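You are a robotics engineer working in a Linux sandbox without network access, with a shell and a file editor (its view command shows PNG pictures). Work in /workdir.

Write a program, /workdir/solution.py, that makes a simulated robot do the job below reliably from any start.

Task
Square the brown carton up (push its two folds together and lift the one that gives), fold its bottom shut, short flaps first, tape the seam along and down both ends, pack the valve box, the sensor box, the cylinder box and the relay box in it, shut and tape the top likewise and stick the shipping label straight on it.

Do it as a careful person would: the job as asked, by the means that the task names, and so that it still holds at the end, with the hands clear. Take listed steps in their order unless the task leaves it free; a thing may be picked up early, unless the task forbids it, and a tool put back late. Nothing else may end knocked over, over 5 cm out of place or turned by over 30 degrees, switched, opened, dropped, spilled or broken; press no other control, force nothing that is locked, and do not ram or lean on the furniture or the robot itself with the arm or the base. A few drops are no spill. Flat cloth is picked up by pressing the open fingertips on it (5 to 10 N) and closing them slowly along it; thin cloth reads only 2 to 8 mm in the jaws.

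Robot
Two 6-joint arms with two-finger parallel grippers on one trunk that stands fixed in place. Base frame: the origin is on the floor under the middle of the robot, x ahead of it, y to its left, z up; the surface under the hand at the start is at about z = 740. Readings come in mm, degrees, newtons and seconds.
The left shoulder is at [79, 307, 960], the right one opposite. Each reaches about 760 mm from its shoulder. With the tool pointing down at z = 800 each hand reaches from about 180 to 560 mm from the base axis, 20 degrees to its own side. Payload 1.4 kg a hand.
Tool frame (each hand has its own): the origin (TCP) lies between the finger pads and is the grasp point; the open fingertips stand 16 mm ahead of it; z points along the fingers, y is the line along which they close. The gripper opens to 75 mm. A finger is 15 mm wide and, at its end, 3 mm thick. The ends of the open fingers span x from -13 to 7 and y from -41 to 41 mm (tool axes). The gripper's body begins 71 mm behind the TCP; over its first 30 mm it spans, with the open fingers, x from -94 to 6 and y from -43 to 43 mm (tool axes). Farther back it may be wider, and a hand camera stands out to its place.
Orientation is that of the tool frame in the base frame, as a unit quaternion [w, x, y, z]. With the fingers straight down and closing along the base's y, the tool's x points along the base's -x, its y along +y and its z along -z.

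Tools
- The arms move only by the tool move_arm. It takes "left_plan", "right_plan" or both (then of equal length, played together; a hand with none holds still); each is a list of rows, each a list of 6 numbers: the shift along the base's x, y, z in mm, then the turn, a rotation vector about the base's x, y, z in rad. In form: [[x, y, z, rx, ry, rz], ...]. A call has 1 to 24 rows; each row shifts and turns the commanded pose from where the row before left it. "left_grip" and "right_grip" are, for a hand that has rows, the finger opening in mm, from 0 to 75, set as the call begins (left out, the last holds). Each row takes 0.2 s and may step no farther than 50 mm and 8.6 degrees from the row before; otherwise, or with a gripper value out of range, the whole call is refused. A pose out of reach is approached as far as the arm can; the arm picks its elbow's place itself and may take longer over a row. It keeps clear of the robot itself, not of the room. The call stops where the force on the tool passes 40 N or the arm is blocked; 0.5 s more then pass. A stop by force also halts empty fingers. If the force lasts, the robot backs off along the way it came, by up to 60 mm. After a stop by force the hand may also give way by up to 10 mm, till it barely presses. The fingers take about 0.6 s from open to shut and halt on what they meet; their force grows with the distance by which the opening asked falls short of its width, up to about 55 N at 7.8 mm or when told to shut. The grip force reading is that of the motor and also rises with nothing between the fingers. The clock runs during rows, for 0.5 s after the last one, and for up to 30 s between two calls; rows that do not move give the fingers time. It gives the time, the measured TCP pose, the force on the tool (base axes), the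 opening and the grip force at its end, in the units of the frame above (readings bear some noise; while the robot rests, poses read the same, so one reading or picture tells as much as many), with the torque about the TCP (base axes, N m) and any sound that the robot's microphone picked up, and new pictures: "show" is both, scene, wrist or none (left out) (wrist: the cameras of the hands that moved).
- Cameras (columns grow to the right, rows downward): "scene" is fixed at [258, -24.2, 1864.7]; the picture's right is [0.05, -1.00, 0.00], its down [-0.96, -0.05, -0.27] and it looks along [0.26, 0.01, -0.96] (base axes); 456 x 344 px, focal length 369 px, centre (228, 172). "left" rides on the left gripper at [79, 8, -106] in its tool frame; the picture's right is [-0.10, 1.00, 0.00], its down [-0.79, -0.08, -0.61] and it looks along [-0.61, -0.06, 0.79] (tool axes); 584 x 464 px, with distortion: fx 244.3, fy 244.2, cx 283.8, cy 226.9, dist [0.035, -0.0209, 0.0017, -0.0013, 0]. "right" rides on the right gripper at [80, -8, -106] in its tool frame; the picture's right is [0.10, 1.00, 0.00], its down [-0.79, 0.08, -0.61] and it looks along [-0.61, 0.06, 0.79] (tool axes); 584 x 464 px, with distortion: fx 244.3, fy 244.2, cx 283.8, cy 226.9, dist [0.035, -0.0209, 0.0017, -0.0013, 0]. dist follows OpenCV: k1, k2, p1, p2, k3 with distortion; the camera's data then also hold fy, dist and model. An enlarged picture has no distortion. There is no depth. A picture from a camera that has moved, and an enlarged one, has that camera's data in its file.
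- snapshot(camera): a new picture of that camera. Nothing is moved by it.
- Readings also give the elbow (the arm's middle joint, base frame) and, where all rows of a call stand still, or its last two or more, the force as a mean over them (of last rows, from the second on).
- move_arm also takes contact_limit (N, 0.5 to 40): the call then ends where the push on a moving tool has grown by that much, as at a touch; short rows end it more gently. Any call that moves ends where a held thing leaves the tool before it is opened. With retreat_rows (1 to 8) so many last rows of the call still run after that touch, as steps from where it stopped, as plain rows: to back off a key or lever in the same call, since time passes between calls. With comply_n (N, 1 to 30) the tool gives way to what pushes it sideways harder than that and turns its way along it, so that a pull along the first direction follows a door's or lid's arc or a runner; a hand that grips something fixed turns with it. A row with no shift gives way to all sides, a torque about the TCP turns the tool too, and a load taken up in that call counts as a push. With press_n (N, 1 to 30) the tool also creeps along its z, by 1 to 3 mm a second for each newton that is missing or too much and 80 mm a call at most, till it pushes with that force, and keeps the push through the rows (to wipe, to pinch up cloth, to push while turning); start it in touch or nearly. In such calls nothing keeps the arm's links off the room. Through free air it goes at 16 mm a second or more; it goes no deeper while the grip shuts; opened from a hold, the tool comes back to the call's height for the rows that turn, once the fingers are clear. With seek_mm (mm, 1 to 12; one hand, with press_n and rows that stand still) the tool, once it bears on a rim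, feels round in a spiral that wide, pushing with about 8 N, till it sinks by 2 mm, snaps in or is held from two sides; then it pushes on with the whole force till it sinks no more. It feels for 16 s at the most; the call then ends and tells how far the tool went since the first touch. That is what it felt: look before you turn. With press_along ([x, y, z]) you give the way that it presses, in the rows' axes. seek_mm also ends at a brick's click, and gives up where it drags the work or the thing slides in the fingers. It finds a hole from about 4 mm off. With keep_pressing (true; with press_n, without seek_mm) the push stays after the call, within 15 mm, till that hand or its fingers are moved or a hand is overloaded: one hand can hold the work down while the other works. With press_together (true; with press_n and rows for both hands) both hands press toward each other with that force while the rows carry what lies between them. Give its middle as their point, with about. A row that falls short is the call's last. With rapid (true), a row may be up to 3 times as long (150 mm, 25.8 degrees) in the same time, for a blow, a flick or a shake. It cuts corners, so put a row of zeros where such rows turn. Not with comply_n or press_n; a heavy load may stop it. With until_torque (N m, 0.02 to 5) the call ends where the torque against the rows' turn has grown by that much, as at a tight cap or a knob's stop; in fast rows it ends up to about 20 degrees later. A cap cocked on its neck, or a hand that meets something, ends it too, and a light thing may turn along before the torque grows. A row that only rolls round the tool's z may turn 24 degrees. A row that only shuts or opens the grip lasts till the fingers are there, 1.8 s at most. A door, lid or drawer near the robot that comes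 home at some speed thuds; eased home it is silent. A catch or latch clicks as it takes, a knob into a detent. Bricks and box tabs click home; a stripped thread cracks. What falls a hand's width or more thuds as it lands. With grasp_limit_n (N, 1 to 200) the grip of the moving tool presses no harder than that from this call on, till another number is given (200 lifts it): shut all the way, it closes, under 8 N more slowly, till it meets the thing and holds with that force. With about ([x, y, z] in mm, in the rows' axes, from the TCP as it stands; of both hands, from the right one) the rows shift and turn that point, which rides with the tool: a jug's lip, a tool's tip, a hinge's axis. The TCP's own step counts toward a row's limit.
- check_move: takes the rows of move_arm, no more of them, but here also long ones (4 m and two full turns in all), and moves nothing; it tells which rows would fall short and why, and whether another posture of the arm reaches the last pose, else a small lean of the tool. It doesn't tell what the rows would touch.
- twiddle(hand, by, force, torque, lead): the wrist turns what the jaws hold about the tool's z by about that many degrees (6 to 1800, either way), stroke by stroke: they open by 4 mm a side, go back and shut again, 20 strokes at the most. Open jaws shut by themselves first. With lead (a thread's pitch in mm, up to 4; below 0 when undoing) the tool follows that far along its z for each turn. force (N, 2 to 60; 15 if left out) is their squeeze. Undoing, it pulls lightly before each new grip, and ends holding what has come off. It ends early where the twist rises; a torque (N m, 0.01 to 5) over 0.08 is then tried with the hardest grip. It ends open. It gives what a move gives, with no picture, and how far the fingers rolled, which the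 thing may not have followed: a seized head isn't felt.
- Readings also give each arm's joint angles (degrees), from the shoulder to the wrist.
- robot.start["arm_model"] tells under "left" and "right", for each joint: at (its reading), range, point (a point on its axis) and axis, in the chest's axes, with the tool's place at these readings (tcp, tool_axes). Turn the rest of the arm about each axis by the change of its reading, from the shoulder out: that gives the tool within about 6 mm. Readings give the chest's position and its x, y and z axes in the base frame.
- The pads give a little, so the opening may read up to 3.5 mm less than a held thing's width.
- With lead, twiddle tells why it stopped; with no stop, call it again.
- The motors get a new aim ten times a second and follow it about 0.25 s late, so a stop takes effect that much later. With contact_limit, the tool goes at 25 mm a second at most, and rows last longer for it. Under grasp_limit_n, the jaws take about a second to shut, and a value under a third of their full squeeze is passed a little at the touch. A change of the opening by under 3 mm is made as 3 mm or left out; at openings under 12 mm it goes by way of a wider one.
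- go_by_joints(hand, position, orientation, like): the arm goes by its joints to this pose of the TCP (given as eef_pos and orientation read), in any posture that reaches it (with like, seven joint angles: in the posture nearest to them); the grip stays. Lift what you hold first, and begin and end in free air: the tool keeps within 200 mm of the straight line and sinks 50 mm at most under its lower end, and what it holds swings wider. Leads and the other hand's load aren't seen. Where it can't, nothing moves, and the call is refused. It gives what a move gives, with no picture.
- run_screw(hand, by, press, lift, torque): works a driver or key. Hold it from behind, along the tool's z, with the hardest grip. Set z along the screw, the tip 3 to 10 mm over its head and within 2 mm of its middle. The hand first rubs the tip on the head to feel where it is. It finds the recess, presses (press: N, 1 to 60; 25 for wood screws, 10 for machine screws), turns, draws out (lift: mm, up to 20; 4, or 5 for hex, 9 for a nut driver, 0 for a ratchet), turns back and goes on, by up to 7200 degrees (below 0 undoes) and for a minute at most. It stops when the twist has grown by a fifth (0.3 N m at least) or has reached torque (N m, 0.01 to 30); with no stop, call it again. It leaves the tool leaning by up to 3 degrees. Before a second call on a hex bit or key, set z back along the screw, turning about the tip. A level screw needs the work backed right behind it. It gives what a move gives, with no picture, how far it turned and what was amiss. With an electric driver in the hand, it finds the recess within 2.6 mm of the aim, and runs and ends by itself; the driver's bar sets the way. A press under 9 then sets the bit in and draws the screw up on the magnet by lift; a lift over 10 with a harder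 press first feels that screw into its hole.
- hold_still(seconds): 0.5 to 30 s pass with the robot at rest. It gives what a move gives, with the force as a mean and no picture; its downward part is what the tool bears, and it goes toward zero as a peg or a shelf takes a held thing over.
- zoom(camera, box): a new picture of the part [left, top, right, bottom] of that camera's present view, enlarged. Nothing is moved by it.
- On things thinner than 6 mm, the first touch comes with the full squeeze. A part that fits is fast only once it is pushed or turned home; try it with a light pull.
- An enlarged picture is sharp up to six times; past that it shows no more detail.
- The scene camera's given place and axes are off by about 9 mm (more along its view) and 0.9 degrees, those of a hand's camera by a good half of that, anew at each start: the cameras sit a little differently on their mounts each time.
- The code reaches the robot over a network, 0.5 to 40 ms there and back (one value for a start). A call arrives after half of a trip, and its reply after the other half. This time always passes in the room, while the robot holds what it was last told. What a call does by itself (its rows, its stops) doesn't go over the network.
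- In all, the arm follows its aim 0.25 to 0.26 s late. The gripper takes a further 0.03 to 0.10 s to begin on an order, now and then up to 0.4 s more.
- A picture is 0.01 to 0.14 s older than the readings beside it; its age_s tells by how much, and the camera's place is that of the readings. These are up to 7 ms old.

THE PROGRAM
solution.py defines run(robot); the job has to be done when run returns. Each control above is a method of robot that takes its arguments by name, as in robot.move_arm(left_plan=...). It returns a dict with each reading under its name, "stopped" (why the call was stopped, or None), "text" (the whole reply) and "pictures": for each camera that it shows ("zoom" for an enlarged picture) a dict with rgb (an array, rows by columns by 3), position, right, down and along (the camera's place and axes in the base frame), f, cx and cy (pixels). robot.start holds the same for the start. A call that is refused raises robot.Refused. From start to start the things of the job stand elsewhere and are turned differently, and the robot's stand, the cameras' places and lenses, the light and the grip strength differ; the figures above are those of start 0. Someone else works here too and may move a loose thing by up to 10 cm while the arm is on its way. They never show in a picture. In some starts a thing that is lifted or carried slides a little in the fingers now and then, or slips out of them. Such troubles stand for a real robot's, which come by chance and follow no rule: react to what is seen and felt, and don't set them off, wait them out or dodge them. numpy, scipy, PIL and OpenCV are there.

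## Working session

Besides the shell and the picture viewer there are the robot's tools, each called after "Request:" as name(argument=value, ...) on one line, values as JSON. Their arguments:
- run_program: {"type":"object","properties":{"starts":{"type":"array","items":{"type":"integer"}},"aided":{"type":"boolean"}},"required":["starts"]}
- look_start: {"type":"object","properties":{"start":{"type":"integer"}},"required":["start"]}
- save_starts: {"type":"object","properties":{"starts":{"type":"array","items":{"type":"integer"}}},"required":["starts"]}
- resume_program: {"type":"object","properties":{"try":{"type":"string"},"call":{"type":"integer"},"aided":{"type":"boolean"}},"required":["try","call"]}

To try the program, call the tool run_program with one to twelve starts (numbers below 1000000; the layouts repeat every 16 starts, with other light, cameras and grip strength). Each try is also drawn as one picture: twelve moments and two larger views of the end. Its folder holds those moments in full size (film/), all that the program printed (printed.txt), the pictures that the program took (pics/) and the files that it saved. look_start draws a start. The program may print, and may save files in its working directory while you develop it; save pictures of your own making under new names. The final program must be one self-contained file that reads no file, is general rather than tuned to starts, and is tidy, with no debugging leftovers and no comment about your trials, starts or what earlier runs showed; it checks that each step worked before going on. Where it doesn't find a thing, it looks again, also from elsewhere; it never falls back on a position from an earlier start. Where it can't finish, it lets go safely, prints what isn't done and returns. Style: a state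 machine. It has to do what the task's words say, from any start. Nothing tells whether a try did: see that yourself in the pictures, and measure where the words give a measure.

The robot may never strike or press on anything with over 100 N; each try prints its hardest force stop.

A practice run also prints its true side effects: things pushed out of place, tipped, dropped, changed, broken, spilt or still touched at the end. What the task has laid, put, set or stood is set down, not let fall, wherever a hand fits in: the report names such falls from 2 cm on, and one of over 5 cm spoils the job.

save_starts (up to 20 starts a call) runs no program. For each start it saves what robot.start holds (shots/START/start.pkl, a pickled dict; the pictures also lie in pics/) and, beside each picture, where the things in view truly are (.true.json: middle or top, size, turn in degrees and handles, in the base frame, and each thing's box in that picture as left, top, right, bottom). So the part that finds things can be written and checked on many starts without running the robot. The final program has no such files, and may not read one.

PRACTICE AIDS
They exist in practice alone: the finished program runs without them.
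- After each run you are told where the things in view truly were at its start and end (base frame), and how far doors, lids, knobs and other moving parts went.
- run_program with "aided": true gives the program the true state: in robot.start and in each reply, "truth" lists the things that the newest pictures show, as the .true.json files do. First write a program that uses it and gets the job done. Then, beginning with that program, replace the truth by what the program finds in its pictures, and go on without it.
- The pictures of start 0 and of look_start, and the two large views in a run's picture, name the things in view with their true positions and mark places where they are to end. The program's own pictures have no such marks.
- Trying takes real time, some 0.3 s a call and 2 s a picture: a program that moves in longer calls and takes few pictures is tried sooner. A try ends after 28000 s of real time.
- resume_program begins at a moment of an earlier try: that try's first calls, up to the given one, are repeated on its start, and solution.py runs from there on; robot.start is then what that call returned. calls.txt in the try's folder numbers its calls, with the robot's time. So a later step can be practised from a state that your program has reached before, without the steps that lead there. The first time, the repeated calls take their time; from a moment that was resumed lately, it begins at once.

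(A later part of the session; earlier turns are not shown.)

```bash
cd /workdir && wc -l src/*.py *.py | tail -40 && cat src/a_geometry.py src/b_arms.py
```

```text
   126 src/a_geometry.py
   216 src/b_arms.py
   274 src/c_things.py
   195 src/d_room.py
   328 src/e_strokes.py
   377 src/f_eyes.py
   519 src/g_job.py
     8 data.py
    60 dry.py
    14 ed.py
     7 facts.py
   110 harness.py
    12 lay.py
    20 laymap.py
    15 mont.py
    15 rect.py
    16 recview.py
    30 shape.py
    11 solution.py
    34 surveytest.py
     7 t.py
    19 topview.py
    43 truth.py
    15 viz.py
    32 why.py
  2503 total
import copy
import functools
import itertools
from collections import Counter
from typing import Callable, NamedTuple

import cv2
import numpy as np
from scipy import ndimage
from scipy.linalg import block_diag
from scipy.spatial import ConvexHull
from scipy.spatial.transform import Rotation

# ---------------------------------------------------------------- geometry (mm, base frame)

rad, deg, norm = np.radians, np.degrees, np.linalg.norm
ZERO = np.zeros(3)
AHEAD, LEFTWARD, UP = np.eye(3)
TABLE = 740.0


class Trouble(Exception):
    """A step did not work."""


def require(condition, complaint):
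    if not condition:
        raise Trouble(complaint)


def vec(*a):
    return np.array(a, float)


def unit(v):
    return np.asarray(v, float) / norm(v)


def level(v):
    return unit(vec(v[0], v[1], 0))


def cross(a, b):
    return vec(a[1] * b[2] - a[2] * b[1], a[2] * b[0] - a[0] * b[2], a[0] * b[1] - a[1] * b[0])


def wrap(angle, period=2 * np.pi):
    return (angle + period / 2) % period - period / 2


def heading(v):
    return np.arctan2(v[1], v[0])


def toward(a, b, degrees):
    """The direction a, turned by that many degrees toward b, which stands square to it."""
    return np.cos(rad(degrees)) * a + np.sin(rad(degrees)) * b


def rot(turn):
    return cv2.Rodrigues(np.asarray(turn, float))[0]


def rx(a):
    c, s = np.cos(a), np.sin(a)
    return np.array([[1, 0, 0], [0, c, -s], [0, s, c]])


def ry(a):
    c, s = np.cos(a), np.sin(a)
    return np.array([[c, 0, s], [0, 1, 0], [-s, 0, c]])


def rz(a):
    c, s = np.cos(a), np.sin(a)
    return np.array([[c, -s, 0], [s, c, 0], [0, 0, 1]])


def pose(p=ZERO, R=None):
    T = np.eye(4)
    T[:3, 3] = p
    if R is not None:
        T[:3, :3] = R
    return T


def frame(p, z, x=None, y=None):
    """The pose at p with that z, and its x (or y) as near as can be to the one given."""
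    z = unit(z)
    x = cross(y, z) if x is None else x
    x = unit(x - z * (x @ z))
    return pose(p, np.column_stack([x, cross(z, x), z]))


def inv(T):
    return pose(-T[:3, :3].T @ T[:3, 3], T[:3, :3].T)


def apply(T, p):
    return np.asarray(p, float) @ T[:3, :3].T + T[:3, 3]


def shifted(T, d):
    return pose(T[:3, 3] + d, T[:3, :3])


def turned(T, turn, about):
    return pose(about, rot(turn)) @ pose(-about) @ T


def turn_between(A, B):
    return Rotation.from_matrix(B[:3, :3] @ A[:3, :3].T).as_rotvec()


def blend(A, B, t):
    return pose(A[:3, 3] + t * (B[:3, 3] - A[:3, 3]), rot(t * turn_between(A, B)) @ A[:3, :3])


def span(A, B, mm, degrees):
    """How many steps of that size lie between two poses."""
    return max(norm(B[:3, 3] - A[:3, 3]) / mm, deg(norm(turn_between(A, B))) / degrees)


def fractions(steps):
    n = max(1, int(np.ceil(steps)))
    return np.arange(1, n + 1) / n
from a_geometry import *
# ---------------------------------------------------------------- the arms

SIDE = {"left": 1.0, "right": -1.0}
OTHER = {"left": "right", "right": "left"}
NOMINAL_BASE = {hand: vec(60, 300 * side, 960) for hand, side in SIDE.items()}
BASE = dict(NOMINAL_BASE)  # set right as the cameras learn where the arms truly stand
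Q_LOW = rad([-148, -88, 2, -88, 2, -118])
Q_HIGH = rad([173, 118, 175, 88, 178, 118])
UPPER, FORE, FORE_BEND, WRIST = 264.0, np.hypot(245, 60), np.arctan2(60, 245), 74.0
TCP_OFFSET = vec(44, 0, 166.3)
TOOL_AT_ZERO = ry(np.pi / 2)
TIP = vec(0, 0, 16)
STIFFNESS = vec(80, 80, 80, 10, 10, 10)  # N m per rad
FRICTION_LAG = rad([0.2, 0.75, 0.65, 0.62, 0.44, 0.4])


def chain(hand, q):
    """Elbow, two wrist points and the tool pose for six joint angles."""
    s = SIDE[hand]
    R = rz(-s * q[0])
    shoulder = BASE[hand] + 20 * R[:, 0]
    R = R @ ry(q[1])
    elbow = shoulder + UPPER * R[:, 2]
    R = R @ ry(q[2] - np.pi / 2)
    wrist = elbow + R @ vec(245, 0, 60)
    R = R @ ry(q[3])
    knuckle = wrist + WRIST * R[:, 0]
    R = R @ rz(s * (q[4] - np.pi / 2)) @ rx(-s * q[5]) @ TOOL_AT_ZERO
    return elbow, wrist, knuckle, pose(knuckle + R @ TCP_OFFSET, R)


def fk(hand, q):
    return chain(hand, q)[-1]


def ik(hand, T):
    """Joint angles for a tool pose, and their distance (rad) from the nearest limit; below 0 is out of reach."""
    s = SIDE[hand]
    w = T[:3, 3] - T[:3, :3] @ TCP_OFFSET - BASE[hand]
    swing = heading(w)
    M = rz(-swing) @ T[:3, :3] @ TOOL_AT_ZERO.T
    pitch = wrap(np.arctan2(-M[2, 0], M[0, 0]) - np.pi / 2) + np.pi / 2
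    yaw = np.arcsin(min(1, max(-1, M[1, 0])))
    roll = np.arctan2(-M[1, 2], M[1, 1])
    r = np.hypot(w[0], w[1]) - 20 - WRIST * np.cos(pitch)
    z = w[2] + WRIST * np.sin(pitch)
    c = (r * r + z * z - UPPER ** 2 - FORE ** 2) / (2 * UPPER * FORE)
    bend = np.arccos(min(1, max(-1, c)))
    lean = np.arctan2(r, z) - np.arctan2(FORE * np.sin(bend), UPPER + FORE * np.cos(bend))
    elbow = bend + FORE_BEND
    q = vec(-s * swing, lean, elbow, pitch - lean - elbow + np.pi / 2, np.pi / 2 + s * yaw, -s * roll)
    return q, min((q - Q_LOW).min(), (Q_HIGH - q).min(), 0.5 * (bend - 0.25) if c < 1 else 0.875 - c)


def joint_twists(hand, q):
    """How the hand moves (shift of the origin, turn) per rad of each joint."""
    s = SIDE[hand]
    elbow, wrist, knuckle, T = chain(hand, q)
    base, R = BASE[hand], rz(-s * q[0])
    axes = [-s * UP, R[:, 1], R[:, 1], R[:, 1], s * cross(knuckle - wrist, R[:, 1]) / WRIST, -s * T[:3, 2]]
    return np.hstack([np.cross([base, base + 20 * R[:, 0], elbow, wrist, knuckle, knuckle], axes), axes]).T


def jacobian(hand, q, point):
    """Motion (mm per rad of each joint) of a point given in the tool frame."""
    twists = joint_twists(hand, q)
    return twists[:3] + np.cross(twists[3:].T, apply(fk(hand, q), point)).T


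def fingertips(p, z, x=None, y=None):
    """The tool pose that has the fingertips at p."""
    return frame(p, z, x, y) @ pose(-TIP)


class Push(NamedTuple):
    """A tool pose, with the force that a point of the tool is to exert there."""
    pose: np.ndarray
    force: np.ndarray = ZERO
    at: np.ndarray = TIP


def as_push(goal):
    return goal if isinstance(goal, Push) else Push(goal)


def placed(W, way):
    return [Push(W @ goal.pose, W[:3, :3] @ goal.force, goal.at) for goal in map(as_push, way)]


class Arms:
    """Drives the soft arms, allowing for their joints' offsets, give and friction."""

    def __init__(self, robot):
        BASE.update(NOMINAL_BASE)
        self.robot = robot
        self.offset = {h: np.zeros(6) for h in SIDE}
        self.lead = {h: np.zeros(6) for h in SIDE}
        self.trim = {h: np.zeros(6) for h in SIDE}
        self.weight = {h: (0.0, ZERO) for h in SIDE}
        self.reply = robot.start
        self.sent, self.goal = {}, {}
        for hand in SIDE:
            self.start_afresh(hand)

    def reading(self, hand):
        w, x, y, z = self.reply[hand + "_orientation"]
        return pose(self.reply[hand + "_eef_pos"], Rotation.from_quat([x, y, z, w]).as_matrix())

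    def angles(self, hand):
        return rad(np.delete(self.reply[hand + "_joint angles"], 2))

    def q(self, hand):
        return self.angles(hand) + self.offset[hand]

    def now(self, hand):
        return fk(hand, self.q(hand))

    def tip(self, hand):
        return apply(self.now(hand), TIP)

    def opening(self, hand):
        return self.reply[hand + "_opening"]

    def aim(self, hand):
        return self.goal[hand].pose

    def lag(self, hand):
        """What the hand's working point falls short of its goal."""
        goal = self.goal[hand]
        return apply(goal.pose, goal.at) - apply(self.now(hand), goal.at)

    def start_afresh(self, hand):
        """Takes it that the hand, free of outside force, has got to where it was told."""
        self.sent[hand] = ik(hand, shifted(self.reading(hand), BASE[hand] - NOMINAL_BASE[hand]))[0] + self.lead[hand]
        self.ease(hand)

    def ease(self, hand):
        self.goal[hand] = Push(self.now(hand))

    def give(self, hand, q, force, at):
        """How far the joints give under that force."""
        return jacobian(hand, q, at).T @ force / 1000 / STIFFNESS

    def allowance(self, hand, q):
        newtons, at = self.weight[hand]
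        return self.give(hand, q, newtons * UP, at) + self.lead[hand] + self.trim[hand] - self.offset[hand]

    def exerted(self, hand, at=TIP):
        """The force that this point of the tool exerts, from how far the joints have given."""
        q = self.q(hand)
        given = self.sent[hand] - self.allowance(hand, q) - q
        return np.linalg.lstsq(np.array([self.give(hand, q, e, at) / FRICTION_LAG for e in np.eye(3)]).T, given / FRICTION_LAG, rcond=None)[0]

    def command(self, hand, goal):
        """The joint angles to ask for, so that the tool gets to the goal."""
        q, margin = ik(hand, goal.pose)
        before, margin_before = ik(hand, self.aim(hand))
        require(margin > min(margin_before, 0) - 0.05, f"the {hand} arm cannot reach")
        self.lead[hand] = np.clip(self.lead[hand] + 8 * (q - before), -FRICTION_LAG, FRICTION_LAG)
        self.goal[hand] = goal
        q = np.clip(q + self.give(hand, q, goal.force, goal.at) + self.allowance(hand, q), Q_LOW, Q_HIGH)
        q[2] = max(q[2], FORE_BEND + 0.2)
        return q

    def play(self, paths, grip=None, rapid=False, **options):
        """Plays goals, a row for each, both hands in step."""
        limit = (90, 24) if rapid else (49, 8.4)
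        rows = {h: [] for h in paths}
        sent, kept = dict(self.sent), (dict(self.goal), dict(self.lead))
        try:
            for k in range(max(map(len, paths.values()))):
                asked = {h: self.command(h, as_push(path[min(k, len(path) - 1)])) for h, path in paths.items()}
                legs = {h: (fk(h, sent[h]), fk(h, asked[h])) for h in paths}
                n = len(fractions(max(span(*leg, *limit) for leg in legs.values())))
                for h, (A, B) in legs.items():
                    rows[h] += [(np.r_[B[:3, 3] - A[:3, 3], turn_between(A, B)] / n).tolist()] * n
                sent.update(asked)
        except Trouble:
            self.goal, self.lead = kept
            raise
        self.sent = sent
        options.update({h + "_grip": float(opening) for h, opening in (grip or {}).items()}, **({"rapid": True} if rapid else {}))
        self.heard = ""
        for first in range(0, max(map(len, rows.values())), 24):
            self.reply = self.robot.move_arm(**{h + "_plan": r[first:first + 24] for h, r in rows.items()}, **options)
            text = self.reply["text"]
            self.heard += "".join(line for line in text.splitlines() if line.startswith("heard"))
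            if self.reply["stopped"] or "out of reach" in text:
                for hand in paths:
                    self.lead[hand] = np.zeros(6)
                    self.start_afresh(hand)
                raise Trouble(f"the arm was stopped ({self.reply['stopped'] or 'out of reach'})")

    def move(self, goals, mm=30, degrees=6, **options):
        """Moves straight through the goals, by about that much a row."""
        goals = {h: [as_push(g) for g in (way if isinstance(way, list) else [way])] for h, way in goals.items()}
        paths = {h: [self.goal[h]] for h in goals}
        for k in range(max(map(len, goals.values()))):
            legs = {h: (paths[h][-1], way[min(k, len(way) - 1)]) for h, way in goals.items()}
            steps = max(max(span(a.pose, b.pose, mm, degrees), norm(b.force - a.force) / 5) for a, b in legs.values())
            for h, (a, b) in legs.items():
                at = b.at if b.force.any() else a.at
                paths[h] += [Push(blend(a.pose, b.pose, t), a.force + t * (b.force - a.force), at) for t in fractions(steps)[:-1]] + [b]
        self.play({h: path[1:] for h, path in paths.items()}, **options)

    def grip(self, hand, opening, newtons=200):
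        self.play({hand: [self.goal[hand]]}, {hand: opening}, grasp_limit_n=newtons)
        return self.opening(hand)

    def settle(self, goals, within=2.5):
        """Goes on to goals close by, taking out what the hands, in free air, fell short of their last ones."""
        for hand in goals:
            self.trim[hand] = self.trim[hand] + np.clip(self.sent[hand] - self.allowance(hand, self.q(hand)) - self.q(hand), -0.03, 0.03)
        if any(span(self.now(h), way[-1].pose, within, within / 2) > 1 for h, way in goals.items()):
            self.move(goals)
```

```bash
cd /workdir && cat src/c_things.py src/d_room.py
```

```text
from b_arms import *
# ---------------------------------------------------------------- the things

HALF_LENGTH, HALF_WIDTH, HALF_HEIGHT, BOARD, FLAP = 110.0, 75.0, 52.4, 3.4, 76.2
HINGE = {"left": 47.2, "right": 47.2, "front": 50.6, "back": 50.6}
TOP, BOTTOM = 1, -1
FLAPS = list(itertools.product(HINGE, (TOP, BOTTOM)))
BOXES = {"valve box": ("blue", 85, 45, 36), "cylinder box": ("white", 125, 34, 32),
         "sensor box": ("yellow", 80, 36, 28), "relay box": ("green", 50, 40, 34)}
ROLLER, ROLLER_RADIUS = vec(141, -50, 0), 12.5
LABEL = vec(52, 32, 0.2)
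CHEST = ("chest", pose(vec(0, 0, 680)), vec(155, 450, 200))


class Part(NamedTuple):
    """A block, or a drum round its z."""
    name: str
    colour: str
    pose: np.ndarray
    half: np.ndarray
    drum: bool = False


class Thing:
    """What is known of a thing: its pose, the angles of its moving parts and, in a hand, its pose in the tool frame."""
    name, balance, height = "", ZERO, 0.0
    range_x, grain, turns = (180, 820), 8.0, range(-180, 180, 8)  # where and how finely it is searched for
    stands_out_to = np.inf

    def __init__(self):
        self.T, self.angles = None, np.zeros(0)
        self.hand, self.grasp = None, None

    @property
    def p(self):
        return self.T[:3, 3]

    @property
    def yaw(self):
        return heading(self.T[:3, 0])

    def at(self, T):
        twin = copy.copy(self)
        twin.T, twin.angles = T, self.angles.copy()
        return twin

    def become(self, twin):
        vars(self).update(vars(twin))

    def bent(self, changes):
        twin = self.at(self.T)
        twin.angles += changes
        return twin

    def play(self):
        """How far its angles may be from what is believed."""
        return self.angles

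    def shapes(self):
        """How it may look by now, each led by a cost."""
        return [(0, self)]

    def at_rest(self):
        """Its pose, set level on the table; of one not yet found, across the middle of the table."""
        xy, yaw = ((450, -100), np.pi / 2) if self.T is None else (self.p[:2], self.yaw)
        return pose(vec(*xy, TABLE + self.height), rz(yaw))

    def parts(self):
        raise NotImplementedError

    def blocks(self):
        return [(f"{self.name} {part.name}", self.T @ part.pose, part.half) for part in self.parts()]

    def balls(self):
        """Its shape in its own frame, as balls (x, y, z, radius)."""
        found = []
        for part in self.parts():
            radius = max(part.half.min(), 12)
            rows = [np.linspace(-1, 1, len(fractions(h / radius - 0.2))) * max(h - radius, 0) for h in part.half]
            found += [[*p, 1.15 * radius] for p in apply(part.pose, list(itertools.product(*rows)))]
        return np.array(found)


class Carton(Thing):
    """x runs to the left wall, y to the back wall, z to the top; the angles are the walls' and then the flaps'."""
    name, grain, turns = "carton", 12.0, range(-90, 90, 5)

    def __init__(self):
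        super().__init__()
        self.angles = rad([2.0] + [0.0] * len(FLAPS))

    @property
    def squareness(self):
        return deg(self.angles[0])

    @property
    def quarters(self):
        """How it is rolled: 0 upright, 1 on its front wall, 2 bottom up, 3 on its back wall."""
        return round(np.arctan2(self.T[2, 1], self.T[2, 2]) / (np.pi / 2)) % 4

    def flap(self, wall, end):
        return deg(self.angles[1 + FLAPS.index((wall, end))])

    def set_flaps(self, walls, end, degrees):
        self.angles[[1 + FLAPS.index((wall, end)) for wall in walls]] = rad(degrees)

    def parts(self):
        c, s = np.cos(self.angles[0]), np.sin(self.angles[0])
        walls = {"left": (HALF_LENGTH * AHEAD, vec(s, c, 0), HALF_WIDTH), "right": (-HALF_LENGTH * AHEAD, vec(-s, -c, 0), HALF_WIDTH),
                 "front": (HALF_WIDTH * vec(c, -s, 0), -LEFTWARD, HALF_LENGTH), "back": (HALF_WIDTH * vec(-c, s, 0), LEFTWARD, HALF_LENGTH)}
        parts = []
        for wall, (middle, out, half) in walls.items():
            plate = pose(middle + out * BOARD / 2, np.column_stack([cross(UP, out), UP, out]))
            parts.append(Part(f"{wall} wall", "brown", plate, vec(half, HINGE[wall], BOARD / 2)))
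            for end in (TOP, BOTTOM):
                R = rx(-end * rad(self.flap(wall, end)))
                swung = pose(end * (HINGE[wall] * LEFTWARD + FLAP / 2 * R[:, 1]), R)
                parts.append(Part(f"{wall} flap {end}", "brown", plate @ swung, vec(half - 3, FLAP / 2, BOARD / 2)))
        return parts

    def bent(self, changes):
        twin = self.opened(self.squareness + deg(changes[0]))
        twin.angles[1:] += changes[1:]
        return twin

    def play(self):
        if self.squareness < 4:
            return rad([0.2] + [0.5] * len(FLAPS))
        shut = max(self.flap("front", end) for end in (TOP, BOTTOM)) > 80
        return rad([2 if shut else 10] + [3 if abs(self.flap(*flap)) < 20 else 7 for flap in FLAPS])

    def shapes(self):
        if self.quarters == 1:
            return [(0, self.opened(degrees)) for degrees in ((14, 30, 45, 60, 75, 90) if self.squareness > 4 else (2,))]
        return [(0, self), (0.05, self.at(self.resting(self.p, self.yaw, self.quarters - 1)))]

    def at_rest(self):
        T = super().at_rest()
        return self.resting(T[:3, 3], heading(T[:3, 0]), 1 if self.T is None else self.quarters)

    def resting(self, xy, yaw, quarters, lift=0.0):
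        """Its pose there, so rolled, with its lowest edge that far over the table."""
        roll = quarters * np.pi / 2
        depth = max(HALF_HEIGHT * np.cos(roll), -(HINGE["front"] + FLAP) * np.cos(roll))
        depth += (HALF_WIDTH * np.sin(self.angles[0]) + BOARD) * abs(np.sin(roll))
        return pose(vec(xy[0], xy[1], TABLE + depth + lift), rz(yaw) @ rx(roll))

    def flight(self, spot):
        """Its poses from here to the spot, rolling on by a quarter."""
        swing = wrap(heading(spot[:3, 0]) - self.yaw)
        steps = [(t, 14) for t in np.linspace(0, 1, 7)] + [(1, -4)]
        return [self.resting(self.p + t * (spot[:3, 3] - self.p), self.yaw + t * swing, self.quarters + t, lift) for t, lift in steps]

    def opened(self, degrees):
        """The carton on the same front wall, with its short walls raised so far."""
        def front(angle):
            return HALF_WIDTH * vec(np.cos(angle), -np.sin(angle), 0)
        twin = self.at(self.T @ pose(front(self.angles[0]) - front(rad(degrees))))
        twin.angles[0] = rad(degrees)
        return twin

    def lid(self):
        """The work frame in the middle of its upper end."""
        return pose(self.p + HALF_HEIGHT * UP, rz(self.yaw))

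    def fold(self):
        """The work frame on the table under its left fold, while it lies on its front wall."""
        p = self.p + (HALF_LENGTH + HALF_WIDTH * np.cos(self.angles[0])) * self.T[:3, 0]
        return pose(vec(p[0], p[1], TABLE), rz(self.yaw))


class Box(Thing):
    """Once it is packed, stowed is its pose in the frame of the carton's lid."""
    squeeze, weight, grain, turns = 25, 0.9, 6.0, range(-90, 90, 10)

    def __init__(self, name):
        super().__init__()
        self.name, self.colour, self.half = name, BOXES[name][0], vec(*BOXES[name][1:]) / 2
        self.stowed = None

    @property
    def width(self):
        return 2 * self.half[1]

    @property
    def height(self):
        return self.half[2]

    def parts(self):
        if self.colour == "white":
            return [Part("top", "white", pose(self.half * UP), vec(*self.half[:2], 0.2)), Part("sides", "", pose(), self.half)]
        return [Part("", self.colour, pose(), self.half)]

    def hold(self, x):
        return vec(x, 0, max(self.half[2] - 7, 25 - self.half[2]))

    def holds(self):
        """Where the TCP may take it, the best first."""
        return [self.hold(x) for x in (0, -20, 20) if abs(x) < self.half[0] - 15]


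class Gun(Thing):
    """x runs from the handle to the roller; it lies with z up."""
    name, squeeze, weight, width, balance = "tape gun", 200, 4.2, 24.0, vec(15, 0, 0)
    height = 29.0

    def parts(self):
        return [Part("roll", "orange", pose(vec(37, 9.5, 0)), vec(53, 53, 24), True),
                Part("hub", "red", pose(vec(37, 9.5, 24)), vec(37, 37, 0.5), True),
                Part("handle", "red", pose(vec(-89, -17, 0)), vec(63, 10.5, 14.5)),
                Part("roller", "dark", pose(ROLLER), vec(ROLLER_RADIUS, ROLLER_RADIUS, 26), True),
                Part("blade", "", pose(vec(112, -28, 0)), vec(20, 9, 27))]

    def holds(self):
        return [vec(-64, -17, -6), vec(-85, -17, -6)]


class Feeder(Thing):
    """x runs from the label's free end to the back; the angles tell how far the label lies aside (in 100 mm) and askew."""
    name, height = "feeder", 37.4

    def __init__(self):
        super().__init__()
        self.angles, self.loaded = np.zeros(3), True

    def play(self):
        return vec(0.02, 0.04, 0.07)

    def offered(self):
        return pose(vec(100 * self.angles[0] - 31, 100 * self.angles[1], self.height + LABEL[2]), rz(self.angles[2]))

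    def parts(self):
        return [Part("label", "white", self.offered(), LABEL)] * self.loaded + [Part("body", "dark", pose(vec(2, 0, 0)), vec(55, 60, self.height))]


class Board(Thing):
    """The picture board that leans at the back of the table; its origin is the middle of its foot, and y points to the robot."""
    name, range_x, grain, turns = "board", (540, 900), 7.0, range(-14, 15, 2)
    stands_out_to = 90.0
    lean = pose(R=rx(rad(15)))

    def parts(self):
        return [Part("", "white", self.lean @ pose(vec(0, 0, 200)), vec(212, 0.5, 200))]

    def blocks(self):
        return [("board", self.T @ self.lean @ pose(vec(0, -50, 200)), vec(225, 50, 200))]


class Label(Thing):
    """x runs away from its free end."""
    name, weight, width = "label", 0.0, 0.0

    def parts(self):
        return [Part("", "white", pose(), LABEL)]


class World:
    """The things and the table's near and left edges."""

    def __init__(self):
        self.carton, self.gun, self.feeder, self.label, self.board = Carton(), Gun(), Feeder(), Label(), Board()
        self.boxes = [Box(name) for name in BOXES]
        self.things = [self.carton, self.gun, self.feeder, self.label, *self.boxes]
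        self.near, self.left = 0.0, 0.0

    def known(self):
        return [thing for thing in self.things if thing.T is not None]

    def held(self, hand):
        return next((thing for thing in self.things if thing.hand == hand), None)

    def blocks(self):
        blocks = [("table", pose(vec(700, 0, TABLE - 100)), vec(520, 1500, 100)), CHEST]
        return blocks + [block for thing in [self.board, *self.things] if thing.T is not None and not thing.hand for block in thing.blocks()]
from c_things import *
# ---------------------------------------------------------------- keeping clear of things

# The hand as balls (x, y, z, radius) in the tool frame.
FINGER = np.array([[2, 1, 12, 4], [-7, 1, 12, 4], [0, 1, -5, 6], [-20, 1, -5, 6], [-3, 4, -26, 9], [-38, 4, -28, 9]]
                  + [[x, 7, -56, 14] for x in (-8, -45, -80)], float)
PALM = np.array([[x, y, -80, 15] for x in (-8, -44, -80) for y in (-29, 29)]
                + [[-44, 0, -105, 30], [-44, 0, -135, 30], [-44, 0, -166, 33],
                   [12, 0, -124, 8], [32, 0, -124, 8], [54, 0, -124, 8], [86, 0, -121, 19]], float)
SWEEP = vec(450, 450, 400, 250, 180, 120)  # mm that the hand moves per rad of each joint


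def arm_balls(hand, q, opening):
    """The arm as balls; those of the fingers come first."""
    elbow, wrist, knuckle, T = chain(hand, q)
    finger = FINGER + vec(0, opening / 2, 0, 0)
    balls = np.vstack([finger, finger * vec(1, -1, 1, 1), PALM])
    balls[:, :3] = apply(T, balls[:, :3])
    motor = knuckle + 68 * cross(knuckle - wrist, rz(-SIDE[hand] * q[0])[:, 1]) / WRIST
    links = [[*motor, 38], [*wrist, 38], [*elbow, 48]]
    links += [[*(wrist + t * (elbow - wrist)), 32 + 14 * t] for t in (0.2, 0.4, 0.6, 0.8)]
    return np.vstack([balls, links])


def moved_balls(T, balls):
    return np.column_stack([apply(T, balls[:, :3]), balls[:, 3]])


def ball_gap(a, b):
    return (norm(a[:, None, :3] - b[None, :, :3], axis=2) - a[:, None, 3] - b[None, :, 3]).min()


def block_gaps(poses, halves, balls):
    """The distance of each ball (columns) from each block (rows)."""
    d = np.abs((balls[None, :, :3] - poses[:, None, :3, 3]) @ poses[:, :3, :3]) - halves[:, None]
    return norm(np.maximum(d, 0), axis=2) + np.minimum(d.max(2), 0) - balls[:, 3]


class Room:
    """Blocks (name, pose, half sizes) to keep clear of; the fingers may touch those named in touch."""

    def __init__(self, blocks, touch=(), ignore=()):
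        self.names, poses, halves = zip(*(b for b in blocks if not b[0].startswith(ignore)))
        self.poses, self.halves = np.array(poses), np.array(halves)
        self.touched = [k for k, name in enumerate(self.names) if name.startswith(touch)]

    def arrays(self):
        return self.poses, self.halves

    def gap(self, balls):
        gaps = block_gaps(self.poses, self.halves, balls)
        gaps[self.touched, :2 * len(FINGER)] = np.inf
        return gaps.min()


class Stroke(NamedTuple):
    """Something for the hands to do: make turns any of the (cost, ...) options into their ways in the work frame."""
    what: str
    frame: np.ndarray
    options: list
    make: Callable
    grip: dict
    touch: tuple = ()
    ignore: tuple = ()

    def ways(self, option):
        return {hand: placed(self.frame, way) for hand, way in self.make(*option).items()}


class Mover:
    """Chooses and drives paths that are in reach and clear of the room and of the other arm."""

    def __init__(self, arms, world):
        self.arms, self.world = arms, world
        self.shapes = {thing.name: thing.balls() for thing in world.things}
        self.dice = np.random.default_rng(0)

    def balls(self, hand, q=None, opening=None):
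        q = self.arms.q(hand) if q is None else q
        balls = arm_balls(hand, q, self.arms.opening(hand) if opening is None else opening)
        load = self.world.held(hand)
        return np.vstack([balls, moved_balls(fk(hand, q) @ load.grasp, self.shapes[load.name])]) if load else balls

    def slack(self, ways, room, grip, rest=(), enough=-np.inf):
        """The least room (mm) for the arms along these ways; a degree short of a joint's limit counts as 2 mm."""
        least, joints = np.inf, {h: [] for h in ways}
        for hand, way in ways.items():
            for goal in way:
                q, margin = ik(hand, goal.pose)
                joints[hand].append(q)
                least = min(least, 2 * deg(margin) - (30 if margin < 0 else 0))
                if least < enough:
                    return least
        for k in range(max(map(len, ways.values()))):
            both = [arm_balls(h, qs[min(k, len(qs) - 1)], grip.get(h, self.arms.opening(h))) for h, qs in joints.items()]
            least = min(least, *map(room.gap, both))
            if len(both) + len(rest) == 2:
                least = min(least, ball_gap(*both, *rest) - 10)
            if least < enough:
                break
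        return least

    def best(self, stroke, need=0.0, plenty=20.0, rest=(), ignore=()):
        """The stroke's option that leaves the most room less its cost; None if none leaves enough."""
        room = Room(self.world.blocks(), stroke.touch, stroke.ignore + ignore)
        top, chosen = -np.inf, None
        for cost, *option in sorted(stroke.options, key=lambda o: o[0]):
            if plenty - cost <= top:
                break
            slack = self.slack(stroke.ways(option), room, stroke.grip, rest, max(top + cost, need))
            if slack >= need and min(slack, plenty) - cost > top:
                top, chosen = min(slack, plenty) - cost, option
        return chosen

    def can(self, stroke, need=5.0, ignore=()):
        return self.best(stroke, need, need, ignore=ignore) is not None

    def choose(self, stroke, rest=()):
        chosen = self.best(stroke, 5, rest=rest) or self.best(stroke, -4, rest=rest)
        require(chosen is not None, f"no clear way to {stroke.what}")
        return chosen

    def route(self, goals, room, openings):
        """Joint waypoints (hands by joints) that take these hands to their goals together, or None."""
        hands = list(goals)
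        rest = [self.balls(h) for h in SIDE if h not in goals]
        first = np.array([ik(h, self.arms.aim(h))[0] for h in hands])
        last = np.array([ik(h, goals[h])[0] for h in hands])

        def room_at(qs):
            both = [self.balls(h, q, openings[h]) for h, q in zip(hands, qs)]
            return np.array([*map(room.gap, both), ball_gap(*both, *rest) - 10]), np.array([b[0, :3] for b in both])

        ends = [room_at(first), room_at(last)]

        def clear(a, b):
            for t in self.dice.permutation(fractions(np.abs((b - a) * SWEEP).sum(1).max() / 25 + 1)):
                gaps, tips = room_at(a + t * (b - a))
                wanted = 25.0
                for end_gaps, end_tips in ends:
                    away = norm(tips - end_tips, axis=1)
                    wanted = np.minimum(wanted, end_gaps - 3 + 0.15 * np.r_[away, away.min()])
                if (gaps < wanted).any():
                    return False
            return True

        def near(qs, spread):
            found = []
            for hand, q in zip(hands, qs):
                T = fk(hand, q)
                shift = self.dice.normal(0, spread / 2, 3) + self.dice.uniform(0, spread) * UP - self.dice.uniform(0, spread) * T[:3, 2]
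                found.append(ik(hand, shifted(T, shift))[0] + self.dice.normal(0, spread / 500, 6) * vec(0, 0, 0, 1, 1, 1))
            return np.clip(found, Q_LOW + vec(0.1, 0.1, 0.5, 0.1, 0.15, 0.1), Q_HIGH - 0.15)

        if clear(first, last):
            return [first, last]
        for spread in (50, 100, 160, 240, 320)[:5 if rest else 2]:
            ways = [[first, near(first + t * (last - first), spread), last] for t in self.dice.uniform(0, 1, 25)]
            ways += [[first, near(first, spread), near(last, spread), last] for _ in range(45 if rest else 10)]
            for way in sorted(ways, key=lambda w: norm(np.diff(w, axis=0) * SWEEP, axis=2).sum()):
                if all(clear(a, b) for a, b in zip(way, way[1:])):
                    return way
        return None

    def travel(self, goals, grip=None, ignore=()):
        """Takes the hands through free air to their goals: together if that is clear, else in turn."""
        grip = grip or {}
        goals = {h: T for h, T in goals.items() if h in grip or span(T, self.arms.aim(h), 1, 1) > 1}
        if not goals:
            return
        require(all(ik(h, T)[1] > -0.02 for h, T in goals.items()), "a hand's goal is out of reach")
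        room = Room(self.world.blocks(), ignore=ignore)
        openings = {h: max(self.arms.opening(h), grip.get(h, 0)) for h in goals}
        for hands in dict.fromkeys([tuple(goals), *((h,) for h in goals)]):
            way = self.route({h: goals[h] for h in hands}, room, openings)
            if way is not None:
                self.drive(hands, way, {h: grip[h] for h in hands if h in grip})
                if len(hands) < len(goals):
                    self.travel({h: T for h, T in goals.items() if h not in hands}, grip, ignore)
                return
        raise Trouble("no clear route for the arm")

    def drive(self, hands, way, grip):
        loaded = any(map(self.world.held, hands))
        pace = (40, 7.5) if loaded else (60, 15)
        paths = {h: [] for h in hands}
        for a, b in zip(way, way[1:]):
            marks = [[fk(h, q) for h, q in zip(hands, a + t * (b - a))] for t in np.linspace(0, 1, 5)]
            steps = sum(max(span(A, B, *pace) for A, B in zip(u, v)) for u, v in zip(marks, marks[1:]))
            for t in fractions(steps + 0.7):
                for h, q in zip(hands, a + (t - 0.1 * np.sin(2 * np.pi * t)) * (b - a)):
                    paths[h].append(fk(h, q))
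        for h in hands:
            self.arms.trim[h] = np.zeros(6)
        self.arms.play(paths, grip, rapid=not loaded)
```

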